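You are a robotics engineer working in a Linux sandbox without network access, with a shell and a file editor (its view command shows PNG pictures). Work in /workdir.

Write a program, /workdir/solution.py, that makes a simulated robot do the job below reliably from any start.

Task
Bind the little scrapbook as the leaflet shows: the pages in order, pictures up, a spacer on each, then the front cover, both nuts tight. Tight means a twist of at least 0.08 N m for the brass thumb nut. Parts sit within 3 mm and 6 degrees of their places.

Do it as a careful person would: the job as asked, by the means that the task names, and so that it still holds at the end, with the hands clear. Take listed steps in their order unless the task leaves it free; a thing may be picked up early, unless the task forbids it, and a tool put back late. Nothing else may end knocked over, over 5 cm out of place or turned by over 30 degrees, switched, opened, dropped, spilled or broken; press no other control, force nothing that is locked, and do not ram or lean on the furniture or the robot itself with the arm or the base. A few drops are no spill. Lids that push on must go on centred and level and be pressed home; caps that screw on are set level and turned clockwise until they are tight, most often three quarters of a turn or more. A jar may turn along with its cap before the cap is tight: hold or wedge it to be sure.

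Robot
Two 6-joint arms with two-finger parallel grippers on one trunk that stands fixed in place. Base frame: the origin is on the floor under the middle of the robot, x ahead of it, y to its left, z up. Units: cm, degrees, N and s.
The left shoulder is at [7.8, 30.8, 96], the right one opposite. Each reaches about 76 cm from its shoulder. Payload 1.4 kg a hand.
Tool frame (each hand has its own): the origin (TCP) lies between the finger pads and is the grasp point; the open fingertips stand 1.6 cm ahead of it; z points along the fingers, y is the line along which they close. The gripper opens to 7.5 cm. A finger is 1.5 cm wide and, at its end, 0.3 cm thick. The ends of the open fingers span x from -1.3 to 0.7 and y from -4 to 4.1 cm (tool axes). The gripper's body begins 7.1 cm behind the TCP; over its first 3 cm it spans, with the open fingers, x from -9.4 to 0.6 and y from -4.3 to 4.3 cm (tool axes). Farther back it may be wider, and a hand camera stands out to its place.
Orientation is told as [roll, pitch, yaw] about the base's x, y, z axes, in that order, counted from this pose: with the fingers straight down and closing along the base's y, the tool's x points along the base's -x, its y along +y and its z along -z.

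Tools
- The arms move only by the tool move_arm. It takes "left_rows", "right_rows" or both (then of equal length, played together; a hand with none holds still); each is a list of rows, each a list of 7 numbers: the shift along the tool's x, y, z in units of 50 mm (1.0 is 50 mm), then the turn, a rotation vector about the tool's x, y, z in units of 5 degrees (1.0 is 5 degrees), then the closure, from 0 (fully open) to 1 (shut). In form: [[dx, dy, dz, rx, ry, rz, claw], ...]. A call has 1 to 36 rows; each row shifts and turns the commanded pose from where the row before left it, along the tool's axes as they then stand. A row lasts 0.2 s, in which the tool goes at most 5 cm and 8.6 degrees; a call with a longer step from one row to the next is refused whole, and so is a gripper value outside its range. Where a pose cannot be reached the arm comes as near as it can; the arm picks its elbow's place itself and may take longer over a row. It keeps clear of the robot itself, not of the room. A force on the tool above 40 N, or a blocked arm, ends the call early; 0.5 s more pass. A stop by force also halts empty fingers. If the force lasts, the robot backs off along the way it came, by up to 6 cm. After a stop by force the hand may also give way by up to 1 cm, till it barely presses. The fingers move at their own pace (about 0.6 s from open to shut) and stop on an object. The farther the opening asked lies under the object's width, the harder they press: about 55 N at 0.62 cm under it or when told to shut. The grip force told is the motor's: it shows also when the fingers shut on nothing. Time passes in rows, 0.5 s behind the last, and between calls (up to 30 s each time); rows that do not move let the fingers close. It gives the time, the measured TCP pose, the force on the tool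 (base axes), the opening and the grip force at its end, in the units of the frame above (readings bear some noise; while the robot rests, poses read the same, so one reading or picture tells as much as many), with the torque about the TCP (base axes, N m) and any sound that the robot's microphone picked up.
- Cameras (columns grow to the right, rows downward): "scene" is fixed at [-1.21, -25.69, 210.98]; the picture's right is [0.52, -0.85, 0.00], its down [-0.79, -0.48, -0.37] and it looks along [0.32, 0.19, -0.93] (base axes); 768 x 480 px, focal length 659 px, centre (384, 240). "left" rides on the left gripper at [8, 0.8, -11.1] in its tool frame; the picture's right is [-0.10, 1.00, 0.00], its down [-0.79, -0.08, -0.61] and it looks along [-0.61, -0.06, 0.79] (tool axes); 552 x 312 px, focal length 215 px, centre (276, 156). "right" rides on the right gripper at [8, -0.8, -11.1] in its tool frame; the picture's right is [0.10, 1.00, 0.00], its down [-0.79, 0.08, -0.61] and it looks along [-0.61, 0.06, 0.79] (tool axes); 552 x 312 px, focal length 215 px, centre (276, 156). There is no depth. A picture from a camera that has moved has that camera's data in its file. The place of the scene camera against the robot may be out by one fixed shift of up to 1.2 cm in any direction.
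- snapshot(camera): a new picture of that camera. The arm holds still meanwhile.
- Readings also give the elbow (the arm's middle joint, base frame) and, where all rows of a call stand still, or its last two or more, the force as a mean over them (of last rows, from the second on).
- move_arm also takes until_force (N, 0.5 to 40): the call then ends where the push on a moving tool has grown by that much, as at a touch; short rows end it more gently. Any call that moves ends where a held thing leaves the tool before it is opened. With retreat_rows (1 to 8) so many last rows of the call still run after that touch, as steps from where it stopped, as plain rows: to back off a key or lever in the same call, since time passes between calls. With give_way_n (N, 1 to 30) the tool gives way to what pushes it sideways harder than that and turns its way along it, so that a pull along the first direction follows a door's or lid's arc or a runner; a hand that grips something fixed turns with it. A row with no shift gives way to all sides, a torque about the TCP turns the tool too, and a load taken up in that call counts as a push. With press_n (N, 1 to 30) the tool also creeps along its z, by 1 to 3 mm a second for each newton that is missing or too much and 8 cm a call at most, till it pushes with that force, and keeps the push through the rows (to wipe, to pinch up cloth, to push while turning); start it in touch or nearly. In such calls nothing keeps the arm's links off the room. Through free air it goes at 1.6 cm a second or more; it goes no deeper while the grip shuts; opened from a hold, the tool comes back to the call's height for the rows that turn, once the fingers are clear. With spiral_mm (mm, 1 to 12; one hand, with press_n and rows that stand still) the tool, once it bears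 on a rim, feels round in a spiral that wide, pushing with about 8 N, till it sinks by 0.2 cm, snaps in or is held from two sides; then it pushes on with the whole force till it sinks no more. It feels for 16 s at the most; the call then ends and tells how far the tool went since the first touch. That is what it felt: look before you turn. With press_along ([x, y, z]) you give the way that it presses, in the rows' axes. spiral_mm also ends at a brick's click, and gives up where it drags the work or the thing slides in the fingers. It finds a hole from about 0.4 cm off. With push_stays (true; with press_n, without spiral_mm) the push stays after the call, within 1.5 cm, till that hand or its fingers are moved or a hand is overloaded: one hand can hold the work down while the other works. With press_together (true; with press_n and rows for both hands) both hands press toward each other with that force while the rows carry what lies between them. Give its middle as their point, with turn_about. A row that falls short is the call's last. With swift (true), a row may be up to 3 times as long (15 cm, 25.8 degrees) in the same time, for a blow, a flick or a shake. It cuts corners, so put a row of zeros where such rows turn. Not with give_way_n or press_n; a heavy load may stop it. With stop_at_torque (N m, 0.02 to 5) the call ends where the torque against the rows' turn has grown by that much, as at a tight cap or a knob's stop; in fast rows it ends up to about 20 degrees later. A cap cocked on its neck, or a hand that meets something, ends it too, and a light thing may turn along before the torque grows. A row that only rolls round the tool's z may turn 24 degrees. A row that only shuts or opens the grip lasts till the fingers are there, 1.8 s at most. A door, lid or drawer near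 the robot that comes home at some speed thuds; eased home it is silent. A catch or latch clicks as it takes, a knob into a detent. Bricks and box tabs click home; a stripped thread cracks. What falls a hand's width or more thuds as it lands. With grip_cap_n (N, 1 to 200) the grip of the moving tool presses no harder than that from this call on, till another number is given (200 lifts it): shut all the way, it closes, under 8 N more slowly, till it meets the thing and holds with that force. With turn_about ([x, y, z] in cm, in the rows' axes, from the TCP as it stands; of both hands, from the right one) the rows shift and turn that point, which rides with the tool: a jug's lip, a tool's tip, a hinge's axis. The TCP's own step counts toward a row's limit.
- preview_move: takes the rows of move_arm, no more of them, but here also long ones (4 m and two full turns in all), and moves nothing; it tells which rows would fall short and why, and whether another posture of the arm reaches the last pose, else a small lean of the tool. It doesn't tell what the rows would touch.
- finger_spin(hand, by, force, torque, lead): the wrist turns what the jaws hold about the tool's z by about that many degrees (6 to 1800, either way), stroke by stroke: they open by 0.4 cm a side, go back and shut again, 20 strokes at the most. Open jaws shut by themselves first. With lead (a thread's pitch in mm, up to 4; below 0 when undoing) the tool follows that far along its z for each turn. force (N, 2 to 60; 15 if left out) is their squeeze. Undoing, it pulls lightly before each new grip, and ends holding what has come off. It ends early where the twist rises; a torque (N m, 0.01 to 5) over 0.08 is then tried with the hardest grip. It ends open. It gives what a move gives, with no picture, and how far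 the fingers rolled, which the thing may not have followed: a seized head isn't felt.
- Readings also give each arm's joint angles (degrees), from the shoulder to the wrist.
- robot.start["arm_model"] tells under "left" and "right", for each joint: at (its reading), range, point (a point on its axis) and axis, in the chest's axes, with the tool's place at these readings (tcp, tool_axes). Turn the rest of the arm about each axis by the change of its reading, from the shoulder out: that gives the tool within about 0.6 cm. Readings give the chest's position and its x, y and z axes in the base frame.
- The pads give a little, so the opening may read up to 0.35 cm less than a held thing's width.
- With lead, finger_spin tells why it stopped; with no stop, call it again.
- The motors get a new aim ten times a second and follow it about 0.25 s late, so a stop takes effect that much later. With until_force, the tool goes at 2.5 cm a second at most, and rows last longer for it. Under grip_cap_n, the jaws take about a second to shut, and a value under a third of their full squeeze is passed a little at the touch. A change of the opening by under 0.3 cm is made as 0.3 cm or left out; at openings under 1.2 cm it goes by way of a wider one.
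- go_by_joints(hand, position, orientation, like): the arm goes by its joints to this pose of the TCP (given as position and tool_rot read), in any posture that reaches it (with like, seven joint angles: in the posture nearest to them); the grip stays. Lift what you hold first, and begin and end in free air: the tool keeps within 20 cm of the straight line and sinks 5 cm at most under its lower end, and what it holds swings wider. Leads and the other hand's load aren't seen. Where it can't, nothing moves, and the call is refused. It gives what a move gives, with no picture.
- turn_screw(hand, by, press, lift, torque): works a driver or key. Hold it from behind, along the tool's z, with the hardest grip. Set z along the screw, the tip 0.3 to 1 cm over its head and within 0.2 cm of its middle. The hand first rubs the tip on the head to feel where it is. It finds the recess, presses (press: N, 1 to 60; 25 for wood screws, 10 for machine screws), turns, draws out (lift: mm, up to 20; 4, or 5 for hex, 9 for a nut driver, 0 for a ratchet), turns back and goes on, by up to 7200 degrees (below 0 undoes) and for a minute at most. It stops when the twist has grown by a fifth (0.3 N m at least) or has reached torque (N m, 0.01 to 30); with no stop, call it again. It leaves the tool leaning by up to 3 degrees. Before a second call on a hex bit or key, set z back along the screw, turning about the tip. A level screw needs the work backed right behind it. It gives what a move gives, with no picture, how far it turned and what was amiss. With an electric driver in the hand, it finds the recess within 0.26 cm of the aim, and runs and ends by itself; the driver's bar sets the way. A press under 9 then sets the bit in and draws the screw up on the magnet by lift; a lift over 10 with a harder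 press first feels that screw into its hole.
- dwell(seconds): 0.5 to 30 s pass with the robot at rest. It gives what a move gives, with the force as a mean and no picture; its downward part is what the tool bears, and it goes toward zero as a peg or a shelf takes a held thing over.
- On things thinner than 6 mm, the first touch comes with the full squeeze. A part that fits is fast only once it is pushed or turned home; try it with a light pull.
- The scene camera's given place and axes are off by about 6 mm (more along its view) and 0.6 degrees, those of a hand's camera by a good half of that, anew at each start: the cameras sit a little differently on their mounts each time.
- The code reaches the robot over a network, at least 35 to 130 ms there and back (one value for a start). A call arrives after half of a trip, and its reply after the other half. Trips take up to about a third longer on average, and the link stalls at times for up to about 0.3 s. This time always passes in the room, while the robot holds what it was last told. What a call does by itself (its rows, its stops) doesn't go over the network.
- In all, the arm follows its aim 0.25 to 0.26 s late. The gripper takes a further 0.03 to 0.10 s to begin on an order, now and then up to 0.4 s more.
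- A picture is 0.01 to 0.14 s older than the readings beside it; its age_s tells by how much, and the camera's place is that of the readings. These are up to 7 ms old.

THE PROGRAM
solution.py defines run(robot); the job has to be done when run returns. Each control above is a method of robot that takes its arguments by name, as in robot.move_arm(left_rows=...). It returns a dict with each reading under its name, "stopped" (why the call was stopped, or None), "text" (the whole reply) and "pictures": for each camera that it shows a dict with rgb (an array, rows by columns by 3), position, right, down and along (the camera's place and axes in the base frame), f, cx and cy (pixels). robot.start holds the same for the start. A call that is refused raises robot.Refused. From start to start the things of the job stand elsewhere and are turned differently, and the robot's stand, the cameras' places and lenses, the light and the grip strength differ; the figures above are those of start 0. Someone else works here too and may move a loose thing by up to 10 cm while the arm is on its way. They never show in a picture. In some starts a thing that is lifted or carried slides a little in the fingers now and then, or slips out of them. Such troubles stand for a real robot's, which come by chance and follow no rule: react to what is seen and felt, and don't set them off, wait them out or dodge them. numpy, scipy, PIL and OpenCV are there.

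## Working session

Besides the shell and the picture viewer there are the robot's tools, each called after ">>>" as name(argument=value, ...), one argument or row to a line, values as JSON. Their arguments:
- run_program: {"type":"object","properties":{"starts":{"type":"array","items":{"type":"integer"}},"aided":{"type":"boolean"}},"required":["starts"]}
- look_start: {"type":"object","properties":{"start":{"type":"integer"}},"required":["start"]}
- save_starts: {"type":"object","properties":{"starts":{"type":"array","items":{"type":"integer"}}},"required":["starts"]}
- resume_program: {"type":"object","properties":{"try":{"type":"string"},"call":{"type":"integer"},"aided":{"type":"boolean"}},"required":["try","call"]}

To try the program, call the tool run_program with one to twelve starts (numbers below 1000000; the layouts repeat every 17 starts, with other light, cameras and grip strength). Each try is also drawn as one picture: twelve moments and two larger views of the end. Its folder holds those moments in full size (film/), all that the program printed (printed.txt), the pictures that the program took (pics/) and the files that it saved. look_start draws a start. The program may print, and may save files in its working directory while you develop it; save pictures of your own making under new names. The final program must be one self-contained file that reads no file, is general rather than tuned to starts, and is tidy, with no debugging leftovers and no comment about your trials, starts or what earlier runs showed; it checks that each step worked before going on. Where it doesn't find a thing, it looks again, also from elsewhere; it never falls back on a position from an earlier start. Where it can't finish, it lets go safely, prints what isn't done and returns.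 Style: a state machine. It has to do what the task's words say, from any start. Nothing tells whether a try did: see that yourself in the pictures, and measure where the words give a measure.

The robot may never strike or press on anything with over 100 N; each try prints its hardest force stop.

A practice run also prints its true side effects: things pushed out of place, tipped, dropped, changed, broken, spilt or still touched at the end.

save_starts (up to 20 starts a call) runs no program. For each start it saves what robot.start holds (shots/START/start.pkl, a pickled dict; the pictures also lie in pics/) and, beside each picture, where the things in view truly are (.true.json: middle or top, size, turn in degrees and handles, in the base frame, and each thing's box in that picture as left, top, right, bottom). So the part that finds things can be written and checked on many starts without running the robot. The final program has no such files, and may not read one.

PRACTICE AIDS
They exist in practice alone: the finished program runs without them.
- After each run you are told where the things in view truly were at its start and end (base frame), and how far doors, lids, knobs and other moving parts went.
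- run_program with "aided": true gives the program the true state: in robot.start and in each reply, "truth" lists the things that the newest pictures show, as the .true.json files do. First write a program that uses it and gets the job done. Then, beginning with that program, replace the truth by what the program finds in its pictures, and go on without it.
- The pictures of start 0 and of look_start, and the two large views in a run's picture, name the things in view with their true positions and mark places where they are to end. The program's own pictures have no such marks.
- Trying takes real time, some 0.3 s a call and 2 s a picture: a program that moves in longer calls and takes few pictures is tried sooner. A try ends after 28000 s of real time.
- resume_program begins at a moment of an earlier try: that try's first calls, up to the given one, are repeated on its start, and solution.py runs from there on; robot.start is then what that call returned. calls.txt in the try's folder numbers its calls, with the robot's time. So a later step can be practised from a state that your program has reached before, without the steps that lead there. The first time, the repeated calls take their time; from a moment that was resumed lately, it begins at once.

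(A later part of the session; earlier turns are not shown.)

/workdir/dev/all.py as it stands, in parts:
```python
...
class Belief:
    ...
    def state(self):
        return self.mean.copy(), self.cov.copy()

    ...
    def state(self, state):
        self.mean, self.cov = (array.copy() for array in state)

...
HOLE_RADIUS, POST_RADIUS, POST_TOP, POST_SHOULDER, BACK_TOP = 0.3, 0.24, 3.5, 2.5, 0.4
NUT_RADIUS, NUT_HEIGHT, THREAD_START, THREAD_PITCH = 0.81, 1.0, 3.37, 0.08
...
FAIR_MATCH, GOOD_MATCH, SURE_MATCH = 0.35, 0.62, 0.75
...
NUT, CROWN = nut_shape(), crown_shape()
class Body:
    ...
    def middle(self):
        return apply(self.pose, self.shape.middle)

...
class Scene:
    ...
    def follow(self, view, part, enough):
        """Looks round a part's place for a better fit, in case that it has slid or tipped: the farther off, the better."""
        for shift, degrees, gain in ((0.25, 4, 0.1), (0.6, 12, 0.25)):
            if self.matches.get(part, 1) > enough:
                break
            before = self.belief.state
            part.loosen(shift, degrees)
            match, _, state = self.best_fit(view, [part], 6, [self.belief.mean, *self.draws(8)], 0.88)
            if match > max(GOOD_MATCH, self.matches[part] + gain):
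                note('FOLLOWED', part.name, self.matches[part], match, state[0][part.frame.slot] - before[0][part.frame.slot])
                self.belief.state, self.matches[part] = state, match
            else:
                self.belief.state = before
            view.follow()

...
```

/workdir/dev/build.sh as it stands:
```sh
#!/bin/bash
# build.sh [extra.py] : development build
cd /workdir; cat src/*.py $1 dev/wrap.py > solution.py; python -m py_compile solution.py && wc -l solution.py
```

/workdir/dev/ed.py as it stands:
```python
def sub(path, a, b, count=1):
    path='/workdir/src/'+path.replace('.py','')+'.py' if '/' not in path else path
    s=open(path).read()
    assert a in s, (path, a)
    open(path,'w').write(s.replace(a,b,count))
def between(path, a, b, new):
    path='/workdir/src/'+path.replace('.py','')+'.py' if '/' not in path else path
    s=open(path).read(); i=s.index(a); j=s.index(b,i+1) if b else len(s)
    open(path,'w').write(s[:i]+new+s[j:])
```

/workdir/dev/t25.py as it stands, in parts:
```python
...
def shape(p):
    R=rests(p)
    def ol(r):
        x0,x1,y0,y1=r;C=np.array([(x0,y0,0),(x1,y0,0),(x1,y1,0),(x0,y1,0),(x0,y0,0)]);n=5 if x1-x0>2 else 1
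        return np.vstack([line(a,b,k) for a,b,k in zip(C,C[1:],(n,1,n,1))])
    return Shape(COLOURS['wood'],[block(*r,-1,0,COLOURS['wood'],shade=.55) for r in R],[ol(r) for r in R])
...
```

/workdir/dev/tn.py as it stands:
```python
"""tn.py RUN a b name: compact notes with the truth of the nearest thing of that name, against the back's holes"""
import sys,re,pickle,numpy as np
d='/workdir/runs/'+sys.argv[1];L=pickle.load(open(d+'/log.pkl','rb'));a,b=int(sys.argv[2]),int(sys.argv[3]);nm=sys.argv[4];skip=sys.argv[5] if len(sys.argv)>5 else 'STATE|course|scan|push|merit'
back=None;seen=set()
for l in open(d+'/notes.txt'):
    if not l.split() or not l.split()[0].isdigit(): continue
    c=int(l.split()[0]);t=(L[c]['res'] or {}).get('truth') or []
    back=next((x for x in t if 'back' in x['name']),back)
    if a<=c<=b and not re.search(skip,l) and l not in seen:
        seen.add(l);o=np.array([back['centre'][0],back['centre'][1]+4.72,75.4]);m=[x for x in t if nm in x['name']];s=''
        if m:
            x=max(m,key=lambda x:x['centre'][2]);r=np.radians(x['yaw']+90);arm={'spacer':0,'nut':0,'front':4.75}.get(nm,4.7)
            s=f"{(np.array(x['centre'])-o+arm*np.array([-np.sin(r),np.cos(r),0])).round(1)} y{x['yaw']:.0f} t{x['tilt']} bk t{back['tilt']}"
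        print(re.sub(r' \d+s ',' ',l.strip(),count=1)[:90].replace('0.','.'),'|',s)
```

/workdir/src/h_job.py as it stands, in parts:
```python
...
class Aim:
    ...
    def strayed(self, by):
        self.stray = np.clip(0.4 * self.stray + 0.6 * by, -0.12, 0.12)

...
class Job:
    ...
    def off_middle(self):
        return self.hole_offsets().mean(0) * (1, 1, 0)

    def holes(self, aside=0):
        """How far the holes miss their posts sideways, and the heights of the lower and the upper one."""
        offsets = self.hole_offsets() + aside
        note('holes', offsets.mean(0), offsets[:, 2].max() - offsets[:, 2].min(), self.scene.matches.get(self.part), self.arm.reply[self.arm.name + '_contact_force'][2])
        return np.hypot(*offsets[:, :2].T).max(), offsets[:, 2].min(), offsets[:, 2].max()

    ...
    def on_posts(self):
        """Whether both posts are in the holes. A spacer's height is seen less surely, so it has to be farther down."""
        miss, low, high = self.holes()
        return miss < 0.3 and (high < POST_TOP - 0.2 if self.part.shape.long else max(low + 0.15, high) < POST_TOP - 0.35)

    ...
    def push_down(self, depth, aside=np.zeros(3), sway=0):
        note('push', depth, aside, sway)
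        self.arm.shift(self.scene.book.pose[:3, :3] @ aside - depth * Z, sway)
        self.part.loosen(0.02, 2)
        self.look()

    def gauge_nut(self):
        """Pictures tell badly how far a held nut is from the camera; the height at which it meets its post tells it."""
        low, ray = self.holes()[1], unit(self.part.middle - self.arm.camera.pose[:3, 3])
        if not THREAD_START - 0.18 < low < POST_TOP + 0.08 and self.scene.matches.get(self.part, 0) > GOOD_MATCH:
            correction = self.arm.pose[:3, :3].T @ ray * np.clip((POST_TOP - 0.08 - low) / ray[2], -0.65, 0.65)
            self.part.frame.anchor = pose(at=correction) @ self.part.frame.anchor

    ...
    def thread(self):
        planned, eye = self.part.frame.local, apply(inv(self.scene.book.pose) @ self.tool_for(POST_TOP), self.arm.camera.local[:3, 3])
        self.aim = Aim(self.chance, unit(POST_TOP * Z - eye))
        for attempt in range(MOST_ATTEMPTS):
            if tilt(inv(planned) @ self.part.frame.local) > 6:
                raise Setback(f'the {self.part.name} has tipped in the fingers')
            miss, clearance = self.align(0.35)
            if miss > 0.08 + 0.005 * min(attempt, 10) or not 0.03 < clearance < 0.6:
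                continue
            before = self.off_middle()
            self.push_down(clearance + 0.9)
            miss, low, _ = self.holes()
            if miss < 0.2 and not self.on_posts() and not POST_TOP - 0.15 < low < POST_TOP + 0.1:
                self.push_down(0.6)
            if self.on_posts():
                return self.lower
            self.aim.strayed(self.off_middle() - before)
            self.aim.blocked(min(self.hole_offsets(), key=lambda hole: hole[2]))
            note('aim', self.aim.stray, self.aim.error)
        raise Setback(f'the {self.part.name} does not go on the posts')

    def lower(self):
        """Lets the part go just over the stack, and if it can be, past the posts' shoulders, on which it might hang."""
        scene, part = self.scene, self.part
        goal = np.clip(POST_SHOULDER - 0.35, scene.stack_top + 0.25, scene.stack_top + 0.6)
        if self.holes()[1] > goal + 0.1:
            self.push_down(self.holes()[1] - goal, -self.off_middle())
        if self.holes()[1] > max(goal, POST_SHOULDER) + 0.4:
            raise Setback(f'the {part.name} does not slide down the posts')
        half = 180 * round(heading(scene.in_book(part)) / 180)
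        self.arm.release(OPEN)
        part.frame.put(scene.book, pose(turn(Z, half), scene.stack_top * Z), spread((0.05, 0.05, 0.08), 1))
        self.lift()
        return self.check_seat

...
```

```bash
cd /workdir; export OMP_NUM_THREADS=1 OPENBLAS_NUM_THREADS=1; python3 - <<'E'
exec(open('/workdir/dev/ed.py').read())
sub('h_job','''            self.push_down(clearance + 0.9)
            miss, low, _ = self.holes()
            if miss < 0.2 and not self.on_posts() and not POST_TOP - 0.15 < low < POST_TOP + 0.1:
                self.push_down(0.6)
            if self.on_posts():
                return self.lower
            self.aim.strayed(self.off_middle() - before)
''','''            self.push_down(clearance + 0.9)
            self.aim.strayed(self.off_middle() - before)
            miss, low, _ = self.holes()
            if miss < 0.25 and not self.on_posts():
                self.wiggle(0.2 if POST_TOP - 0.15 < low < POST_TOP + 0.1 else 0.6)
            if self.on_posts():
                return self.lower
''')
sub('h_job','''        if self.holes()[1] > max(goal, POST_SHOULDER) + 0.4:
''','''        if self.holes()[1] > max(goal + 0.15, POST_SHOULDER - 0.15):
            self.wiggle(0)
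        if not part.shape.long and self.holes()[1] > max(goal, POST_SHOULDER) + 0.4:
''')
sub('h_job','''    def gauge_nut(self):''','''    def wiggle(self, depth):
        """Sways a flat part that bears on a post's tip or shoulder, and draws it toward the middle."""
        self.push_down(depth, -2 * self.off_middle(), sway=4)

    def gauge_nut(self):''')
E
echo > dev/x.py; dev/build.sh dev/x.py
python3 dev/tn.py 035_start200041 352 400 nut 'course|scan|merit' | cut -c1-140 | head -50
```

```text
2134 solution.py
353 lifted 1.50 [.00 .01 -.14 .18 -.07 .38] .93 | [  0.5 -32.    0.1] y-88 t2 bk t0
353 STATE carry nut | [  0.5 -32.    0.1] y-88 t2 bk t0
356 STATE set_nut nut | [ 1.2 -0.4  6.5] y-21 t0 bk t0
358 FOLLOWED nut .60 .71 [-.01 .00 -.02 .00 .00 -.00] | [ 2.  -0.2  4.3] y-31 t0 bk t0
358 holes [.23 -.23 3.79] .00 .71 -.40 | [ 2.  -0.2  4.3] y-31 t0 bk t0
360 holes [.15 .06 4.29] .00 .65 -.10 | [1.9 0.1 4.8] y-31 t1 bk t0
362 FOLLOWED nut .61 .90 [.34 -.00 .82 .00 -.02 -.00] | [1.9 0.1 4.7] y-31 t0 bk t0
362 holes [.07 -.01 3.21] .00 .90 .50 | [1.9 0.1 4.7] y-31 t0 bk t0
362 push .44 [.00 .00 .00] | [1.9 0.1 4.7] y-31 t0 bk t0
364 holes [.03 -.02 2.90] .00 .68 .60 | [ 1.8 -0.   4.4] y-31 t0 bk t0
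364 holes [.07 -.50 3.33] .00 .68 .60 | [ 1.8 -0.   4.4] y-31 t0 bk t0
366 holes [-.16 .20 3.92] .00 .54 -1.50 | [1.6 0.7 4.9] y-31 t0 bk t0
366 holes [-.13 .20 3.92] .00 .54 -1.50 | [1.6 0.7 4.9] y-31 t0 bk t0
368 holes [-.05 -.02 4.18] .00 .46 -.10 | [1.7 0.5 5.2] y-30 t0 bk t0
368 holes [-.02 -.01 4.18] .00 .46 -.10 | [1.7 0.5 5.2] y-30 t0 bk t0
368 push 1.41 [.00 .00 .00] | [1.7 0.5 5.2] y-30 t0 bk t0
370 holes [.05 .06 2.95] .00 .64 .60 | [1.8 0.6 4. ] y-30 t0 bk t0
370 holes [.09 -.43 3.38] .00 .64 .60 | [1.8 0.6 4. ] y-30 t0 bk t0
370 STATE start_thread nut | [1.8 0.6 4. ] y-30 t0 bk t0
371 twist 12.19 1.50 False .04 | [ 2.6 -0.6  3.7] y-150 t1 bk t0
372 holes [-.13 -.21 3.10] .00 .34 -.50 | [ 2.6 -0.6  3.7] y-150 t1 bk t0
374 STATE reach_nut nut | [ 2.6 -0.7  3.3] y-150 t2 bk t0
374 strokes right (10.0, -3.0) 25.00 [1.80 .00 3.37 .00 .00 .00] | [ 2.6 -0.7  3.3] y-150 t2 bk t0
377 SETBACK the nut is not on its post | [ 2.6 -0.7  3.3] y-150 t2 bk t0
377 STATE recover nut | [ 2.6 -0.7  3.3] y-150 t2 bk t0
381 STATE find nut | [ 2.6 -0.7  3.3] y-150 t2 bk t0
383 FOUND nut .87 [5.20 .84 -.51 -1.91 -7.26 -.74] 7.47 19 | [ 2.6 -0.7  3.3] y-150 t2 bk t0
383 FOUND nut .90 [5.03 .82 -.36 1.05 -2.01 -.52] 2.27 19 | [ 2.6 -0.7  3.3] y-150 t2 bk t0
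383 STATE inspect nut | [ 2.6 -0.7  3.3] y-150 t2 bk t0
385 FOLLOWED nut .07 1.00 [-.92 -.00 .75 -.01 -.02 -.00] | [ 2.6 -0.7  3.3] y-150 t2 bk t0
388 GONE nut .00 [4.11 .86 .41 .59 -2.92 -.50] | [ 2.6 -0.7  3.3] y-150 t2 bk t0
388 FOUND nut .87 [5.10 -3.26 -.60 -1.71 -5.52 -.24] 5.71 19 | [ 2.6 -0.7  3.3] y-150 t2 bk t0
388 FOUND nut .91 [4.94 -3.24 -.47 -5.07 -1.35 -.06] 5.18 19 | [ 2.6 -0.7  3.3] y-150 t2 bk t0
388 STATE choose nut | [ 2.6 -0.7  3.3] y-150 t2 bk t0
389 grip right carry [-.36 -.00 2.05 -3.02 161.08 .50] 1.63 4.03 | [ 2.6 -0.7  3.3] y-150 t2 bk t0
389 STATE pick nut | [ 2.6 -0.7  3.3] y-150 t2 bk t0
392 SETBACK the nut does not lie as it seemed to | [ 2.6 -0.7  3.3] y-150 t2 bk t0
392 STATE recover nut | [ 2.6 -0.7  3.3] y-150 t2 bk t0
396 STATE find nut | [ 2.6 -0.7  3.3] y-150 t2 bk t0
398 FOUND nut .86 [4.87 1.05 -.50 -2.15 -6.62 -.71] 6.86 19 | [ 2.6 -0.7  3.3] y-150 t2 bk t0
398 FOUND nut .90 [4.70 1.03 -.35 1.92 -1.95 -.74] 2.69 19 | [ 2.6 -0.7  3.3] y-150 t2 bk t0
398 STATE inspect nut | [ 2.6 -0.7  3.3] y-150 t2 bk t0
400 STATE choose nut | [ 2.6 -0.7  3.3] y-150 t2 bk t0
400 grip right carry [-.33 -.21 2.07 -46.09 153.88 8.13] 1.63 4.03 | [ 2.6 -0.7  3.3] y-150 t2 bk t0
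400 STATE pick nut | [ 2.6 -0.7  3.3] y-150 t2 bk t0
```

```bash
cd /workdir; export OMP_NUM_THREADS=1 OPENBLAS_NUM_THREADS=1; python3 dev/ov.py 035_start200041 "[356,360,362,364]" 7 4 "(245,125,305,185)" | cut -c1-60; sed -n 1,262p src/d_vision.py | grep -v '^$' | sed -n 60,190p
```

```text
356 {'board': np.float64(1.0), 'cradle': np.float64(1.0), 'p
360 {'board': np.float64(1.0), 'cradle': np.float64(0.88), '
362 {'board': np.float64(1.0), 'cradle': np.float64(1.0), 'p
364 {'board': np.float64(1.0), 'cradle': np.float64(0.94), '
        shift = np.c_[normals, -(normals * seen[:, :2]).sum(1) / seen[:, 2]] @ self.pose[:3, :3].T
        shift *= self.focus / seen[:, 2:]
        return np.c_[shift, np.cross(points - about, shift)]
class Edges:
    """Edge points of one body, and the pixels at which a picture shows them."""
    def __init__(self, body, local, normals, found, trust, crease):
        self.body, self.local, self.normals, self.found, self.trust, self.crease = body, local, normals, found, trust, crease
    def misses(self, view):
        return ((self.found - view.project(apply(self.body.pose, self.local))[0]) * self.normals).sum(1)
    def match(self, view):
        """The share of the edge points that the picture shows where the model has them. A flat part's creases hardly show."""
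        weights = np.where(self.crease & self.body.shape.flat, 0.2, 1)
        return np.average((self.trust > 0.25) & (np.abs(self.misses(view)) < 1.0), weights=weights)
    def equations(self, view, tolerance):
        """Robust normal equations for the belief's numbers, damped by what a model can be trusted to."""
        place = self.body.pose
        misses, rates = self.misses(view), view.rates(apply(place, self.local), self.normals, place[:3, 3])
        weighted = rates.T * (self.trust / (1 + (misses / tolerance) ** 2) ** 2 / max(0.5, tolerance / 2) ** 2)
        nearer = np.r_[self.body.size_doubt * (view.eye - self.body.middle), 0, 0, 0]
        damping = np.linalg.inv(np.eye(6) + weighted @ rates @ (np.diag(spread(0.015, 0.1) ** 2) + np.outer(nearer, nearer)))
        motion = self.body.frame.motion(place[:3, 3]) - view.camera.motion(place[:3, 3])
        return motion.T @ damping @ weighted @ rates @ motion, motion.T @ damping @ weighted @ misses
def visible_edges(view, bodies, wanted):
    """The edge points of the wanted bodies that nothing hides: body index, place on it, pixel, normal, depth."""
    groups = []
    for body in wanted:
        place = body.pose
        edges = body.shape.edges(apply(inv(place), view.eye))
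        pixels, depth = view.project(apply(place, edges[:, :3]))
        along = unit(view.project(apply(place, edges[:, :3] + 0.01 * edges[:, 3:]))[0] - pixels)
        groups.append((np.full(len(edges), bodies.index(body)), edges[:, :3], pixels, along @ [[0, 1], [-1, 0]], depth))
    who, local, pixels, normals, depth = map(np.concatenate, zip(*groups))
    shown = (depth > 2) & view.inside(pixels)
    shown[shown] = view.cast(bodies, pixels[shown])[0] > depth[shown] - 0.12
    return who[shown], local[shown], pixels[shown], normals[shown], depth[shown]
ACROSS = np.arange(-3.75, 4, 0.5)
RUNS, EVEN_LIGHT = 5, 0.0006
def expected_runs(view, bodies, covers, who, pixels, normals, distance):
    """The runs of one colour that the models show across each edge point, and how far they can be relied on.
    Three more runs, a red, a green and a blue one, stand for a background whose colour is not known.
    """
    depth, colour, owner = (array.reshape(len(who), len(ACROSS), *array.shape[1:]) for array in
                            view.cast(bodies + covers, pixels[:, None] + ACROSS[:, None] * normals[:, None]))
    own, middle = owner == who[:, None], len(ACROSS) // 2
    free = np.isnan(colour).any(2) | ((owner >= len(bodies)) & ~own)
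    hidden = free & ~own & (depth < distance[:, None] - 0.6)
    colour = np.where(free[..., None], 0, colour * view.gain)
    steps = np.abs(np.diff(colour, axis=1)).sum(2)
    run = np.cumsum(np.pad(steps > 0, ((0, 0), (1, 0))), axis=1)
    breaks = hidden[:, 1:] | hidden[:, :-1] | ((steps > 0) & ~own[:, 1:] & ~own[:, :-1])
    cuts = np.cumsum(np.pad(breaks, ((0, 0), (1, 0))), axis=1)
    run += RUNS // 2 - run[:, [middle]] + 1
    sure = (cuts == cuts[:, [middle]]) & (run >= 0) & (run < RUNS) & ~hidden
    window = np.clip(1 - 3 * gaussian_filter1d(1.0 - sure, 1.5, axis=1), 0, 1)
    usable = (steps[:, middle - 1] > 15 * view.gain.mean()) & (window[:, middle - 1:middle + 1].min(1) > 0.6)
    window *= np.exp(-0.5 * (ACROSS / np.where(free, 1.8, 2.6)) ** 2)
    runs = ((run[:, None] == np.arange(RUNS)[:, None]) & sure[:, None])[..., None] * colour[:, None]
    runs = np.concatenate([runs, 100.0 * (free & sure)[:, None, :, None] * np.eye(3)[:, None]], axis=1)
    crease = own[:, middle - 1:middle + 1].all(1) & (np.abs(unit(colour[:, middle - 1]) - unit(colour[:, middle])).sum(1) < 1e-6)
    return gaussian_filter1d(runs, 1.5, axis=2, mode='nearest'), window, crease, usable & own[:, middle - 1:middle + 1].any(1)
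def measure_edges(view, bodies, covers, wanted, reach):
    """Slides the models' colours along each edge's normal, up to reach pixels, to where they fit best.
    Each run of colour takes its own brightness, as shadows fall unevenly; on brass, brightness is left out.
    """
    who, local, pixels, normals, depth = visible_edges(view, bodies + covers, wanted)
    if not len(who):
        return []
    runs, window, crease, usable = expected_runs(view, bodies, covers, who, pixels, normals, depth)
    if not usable.any():
        return []
    who, local, pixels, normals, runs, window, crease = (
        array[usable] for array in (who, local, pixels, normals, runs, window, crease))
    shifts = np.arange(-2 * reach, 2 * reach + 1) / 2
    spots = pixels[:, None] + np.arange(ACROSS[0] - reach, ACROSS[-1] + reach + 0.1, 0.5)[:, None] * normals[:, None]
    sideways = (normals @ [[0, 1], [-1, 0]])[:, None]
    seen = gaussian_filter1d(sum(view.sample(spots + k * sideways) for k in (-0.9, 0, 0.9)) / 3, 0.7, axis=1)
    seen = np.lib.stride_tricks.sliding_window_view(seen, len(ACROSS), axis=1).swapaxes(2, 3)
    glare = np.array([body.shape.shiny * unit(body.shape.colour * view.gain) if body.shape.shiny else 0 * Z
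                      for body in bodies + covers])[who, None, None]
    share = (window / window.sum(1, keepdims=True))[:, None, :, None]
    def prepared(profiles):
        profiles = profiles - glare * (profiles * glare).sum(3, keepdims=True)
        level = (profiles * share).sum(2, keepdims=True)
        return ((profiles - 0.75 * level) * np.sqrt(share)).reshape(*profiles.shape[:2], -1), (level ** 2).sum((2, 3))
    (runs, brightness), (seen, level) = prepared(runs), prepared(seen)
    present = (brightness > 1) & (np.arange(RUNS + 3) < RUNS)
    link = np.diff(np.eye(RUNS + 3), axis=0) * (present[:, 1:] & present[:, :-1])[..., None]
    stiffness = EVEN_LIGHT * (np.sqrt(brightness) * present).sum(1)[:, None, None] ** 2 * link.swapaxes(1, 2) @ link
    stiffness += 1e-3 * np.eye(RUNS + 3)
    overlap, power = seen @ runs.swapaxes(1, 2), (seen ** 2).sum(2)
    left = power - ((overlap @ np.linalg.inv(runs @ runs.swapaxes(1, 2) + stiffness)) * overlap).sum(2)
    contrast = np.maximum(power - 0.25 ** 2 * level, 0)
    likeness = (contrast - left) / (contrast + 6 * view.gain.mean() ** 2)
    each, best = np.arange(len(who)), np.clip((likeness - 0.15 * (shifts / reach) ** 2).argmax(1), 1, len(shifts) - 2)
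    before, peak, after = (likeness[each, best + k] for k in (-1, 0, 1))
    shift = shifts[best] + 0.5 * np.clip(0.5 * (before - after) / np.minimum(before - 2 * peak + after, -1e-6), -1, 1)
    found, trust = pixels + shift[:, None] * normals, np.clip((peak - 0.4) / 0.4, 0, 1)
    groups = [(body, who == (bodies + covers).index(body)) for body in wanted]
    return [Edges(body, local[mine], normals[mine], found[mine], trust[mine], crease[mine]) for body, mine in groups if mine.sum() >= 8]
def shows_wrong_face(view, nut):
    """Whether the face that a nut shows belies its pose: only its bottom has a hole."""
    facing = unit(apply(inv(nut.pose), view.eye) - nut.shape.middle)[2]
    rings = np.array([ring((NUT_HEIGHT if facing > 0 else 0.05) * Z, radius, 16)[:, :3] for radius in (0.08, 0.52)])
    inner, outer = view.sample(view.project(apply(nut.pose, rings))[0]).sum(2)
    return abs(facing) > 0.4 and (inner.mean() < 0.6 * np.percentile(outer, 20)) == (facing > 0)
def merit(body, match):
    """How good a fit is. A nut's outline fits several slants, but it seldom lies tipped."""
    slant = min(tilt(body.pose), 180 - tilt(body.pose))
    return match - body.shape.round * (0 if slant < 15 else 0.05 if slant > 75 else 0.25)
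def colour_features(rgb):
    logs = np.log(np.maximum(rgb, 0) + 4)
    return np.stack([logs[..., 0] - logs[..., 1], logs[..., 2] - logs[..., 1], logs.mean(-1)], -1)
def colour_likeness(rgb, shape, shading=0.4):
    """From 0 to 1, how much colours are like a shape's own. Brass mirrors its surroundings, so it gets more leeway."""
    unlike = (colour_features(rgb) - colour_features(shape.colour)) / ((0.2, 0.4, 0.7) if shape.round else (0.13, 0.15, shading))
    return np.exp(-0.5 * (unlike ** 2).sum(-1))
def colour_pattern(shape, gap, size):
    """Seen from above about its middle: where a shape has its own colour, and a rim where it has not."""
    offsets = (np.arange(size) - size // 2) * gap
    points = shape.middle + np.stack(np.meshgrid(offsets, offsets, [0]), -1).reshape(-1, 3)
    eye, depth, colour = shape.middle + 1000 * Z, np.full(len(points), np.inf), np.zeros(points.shape)
    for solid in shape.solids:
        hit, reach, paint = solid.cast(eye, points - eye)
        front = reach < depth[hit]
        depth[hit[front]], colour[hit[front]] = reach[front], paint[front]
    own = (colour == shape.colour).all(1).reshape(size, size).astype(np.float32)
    near = cv2.dilate(own, cv2.getStructuringElement(cv2.MORPH_ELLIPSE, (2 * round(0.9 / gap) + 1,) * 2))
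    return own, (near - own) * np.isfinite(colour).all(1).reshape(size, size).astype(np.float32)
def colour_guesses(view, shape, plane, zone, hidden, count):
    """Places in a zone of a level plane at which the picture has the shape's colour pattern, best first.
    Each is given as the poses that it may mean: a long shape may lie either way round.
```

View /workdir/v/a.png

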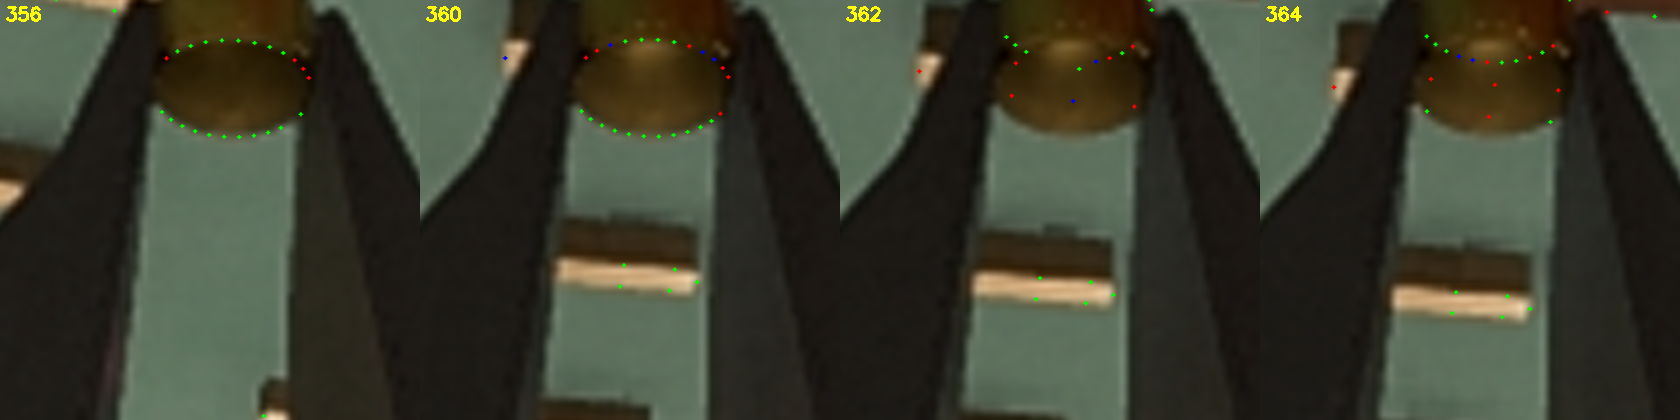

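```bash
cd /workdir; grep -n "NUT_HEIGHT *[,=]" src/c_models.py | head -3; python3 - <<'E'
import glob,re,pickle,numpy as np
for d in sorted(glob.glob('/workdir/runs/03[125]_*')):
    st=None;L=None
    N=[l for l in open(d+'/notes.txt') if l[:1].isdigit()]
    for i,l in enumerate(N):
        w=l.split()
        if w[2]=='STATE': st=w[3]
        if w[2]=='FOLLOWED' and w[3]=='nut' and st in('carry','set_nut','start_thread','pick'):
            v=[float(x) for x in re.findall(r'-?\d+\.\d+',l)]
            if np.linalg.norm(v[2:5])<0.2: continue
            L=L or pickle.load(open(d+'/log.pkl','rb'));t=L[int(w[0])]['res'].get('truth') or []
            z=max([x['foot_top_z'][0]-75.4 for x in t if 'nut' in x['name']] or [9])
            nx=next((n for n in N[i:i+3] if ' holes ' in n and n.split()[0]==w[0]),'')
            print(d[-15:],w[0],st,v[:5],'| true foot',round(z,1),'|',nx.strip()[12:40])
E
```

```text
11:NUT_RADIUS, NUT_HEIGHT, THREAD_START, THREAD_PITCH = 0.81, 1.0, 3.37, 0.08
150:    return Shape(COLOURS['brass'], [rod(centre, NUT_RADIUS, 0.05, NUT_HEIGHT, COLOURS['brass'], shade=0.6)],
152:                 rods=[(centre, NUT_RADIUS, 0.15, NUT_HEIGHT - 0.1, 4)], thickness=NUT_HEIGHT, least_match=0.5, size_doubt=0.05,
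031_start200024 331 pick [0.09, 1.0, 0.76, 1.38, 0.0] | true foot -1.0 | 
031_start200027 351 set_nut [0.43, 0.75, 0.09, -0.02, 0.23] | true foot 3.5 | es [0.02 -0.29 3.57] 0.00 0.
032_start200047 658 start_thread [0.29, 0.7, 0.12, 0.07, 0.33] | true foot 3.4 | les [0.10 0.06 3.06] 0.00 0.
035_start200041 362 set_nut [0.61, 0.9, 0.34, -0.0, 0.82] | true foot 4.1 | es [0.07 -0.01 3.21] 0.00 0.
035_start200041 415 pick [0.33, 0.95, 0.27, 0.56, 0.0] | true foot 2.7 | 
```

```bash
cd /workdir; export OMP_NUM_THREADS=1 OPENBLAS_NUM_THREADS=1; python3 dev/tn.py 035_start200039 356 396 nut 'course|scan|merit' | cut -c1-130 | head -34; python3 dev/tn.py 035_start200045 52 62 spacer 'course|scan|merit' | cut -c1-130 | head -20
```

```text
360 hover [.17 .34 -.06] .95 | [ -0.3 -30.5  -0.5] y96 t0 bk t0
362 hover [.18 -.06 .13] .82 | [ -0.3 -30.5  -0.5] y96 t0 bk t0
364 hover [.04 .03 -.06] .80 | [ -0.3 -30.5  -0.5] y96 t0 bk t0
366 down [.03 -.00 .08] .81 | [ -0.3 -30.5  -0.5] y96 t0 bk t0
368 shut 1.51 35.80 [-.23 -3.37 -1.00 -.02 .03 .00] .62 | [ -0.4 -30.4  -0.5] y95 t0 bk t0
370 SETBACK the nut is not seen in the hand | [ -1.2 -30.3   0.3] y95 t2 bk t0
370 STATE recover nut | [ -1.2 -30.3   0.3] y95 t2 bk t0
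371 holes [-2.75 -3.24 -.22] .00 .42 -1.00 | [ -1.1 -30.2   0.3] y95 t2 bk t0
374 STATE carry nut | [ -1.4 -30.2   5.9] y95 t3 bk t0
377 STATE set_nut nut | [ 1.9 -0.2  6.7] y178 t0 bk t0
379 holes [-.19 -.20 3.72] .00 .74 -.40 | [ 1.5 -0.2  4.3] y179 t1 bk t0
381 holes [.04 .08 4.37] .00 .87 -.40 | [1.8 0.1 4.9] y179 t0 bk t0
383 holes [.13 .03 4.36] .00 .87 .20 | [1.8 0.1 4.9] y179 t0 bk t0
385 holes [.08 -.11 4.16] .00 .86 -.60 | [ 1.8 -0.1  4.7] y179 t0 bk t0
387 holes [-.07 .00 4.07] .00 .86 .40 | [ 1.7 -0.   4.6] y179 t0 bk t0
387 push 1.30 [.00 .00 .00] | [ 1.7 -0.   4.6] y179 t0 bk t0
389 FOLLOWED nut .68 .87 [.01 -.00 .05 -.00 .00 .00] | [ 1.8 -0.   3.9] y179 t0 bk t0
389 holes [-.02 -.05 3.30] .00 .87 4.60 | [ 1.8 -0.   3.9] y179 t0 bk t0
389 STATE start_thread nut | [ 1.8 -0.   3.9] y179 t0 bk t0
390 twist 18.17 1.51 False .04 | [ 1.8 -0.   3.8] y-1 t0 bk t0
391 holes [.06 -.08 3.27] .00 .74 1.20 | [ 1.8 -0.   3.8] y-1 t0 bk t0
393 STATE reach_nut nut | [ 1.8 -0.   3.8] y-1 t0 bk t0
393 strokes right (11.0, -7.0) 5.00 [1.80 .00 3.37 .00 .00 .00] | [ 1.8 -0.   3.8] y-1 t0 bk t0
52 hover [.34 .13 .01] 1.00 | [ -8.  -18.2   0.1] y-90 t0 bk t0
54 hover [-.12 -.12 .28] 1.00 | [ -8.  -18.2   0.1] y-90 t0 bk t0
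56 hover [-.01 .06 .09] 1.00 | [ -8.  -18.2   0.1] y-90 t0 bk t0
58 down [-.05 .10 -.42] 1.00 | [ -8.  -18.2   0.1] y-90 t0 bk t0
60 down [.14 -.12 .51] .96 | [ -8.  -18.2   0.1] y-90 t0 bk t0
60 SETBACK the hand does not come down where it should | [ -8.  -18.2   0.1] y-90 t0 bk t0
60 STATE recover spacer | [ -8.  -18.2   0.1] y-90 t0 bk t0
```

```bash
cd /workdir; export OMP_NUM_THREADS=1 OPENBLAS_NUM_THREADS=1; python3 - <<'E'
exec(open('/workdir/dev/ed.py').read())
sub('f_scene','''        """Looks round a part's place for a better fit, in case that it has slid or tipped: the farther off, the better."""
''','''        """Looks round a part's place for a better fit, in case that it has slid or tipped: the farther off, the better.

        A nut's bottom rim looks like its top rim, so a slide of about its height is not believed.
        """
''')
sub('f_scene','''            if match > max(GOOD_MATCH, self.matches[part] + gain):
''','''            mistaken = part.shape is CROWN and np.linalg.norm((state[0] - before[0])[part.frame.slot][:3]) > 0.65 * NUT_HEIGHT
            if match > max(GOOD_MATCH, self.matches[part] + gain) and not mistaken:
''')
E
echo > dev/x.py; dev/build.sh dev/x.py; cp -r src old/src_ctx10a
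```

```text
2138 solution.py
```

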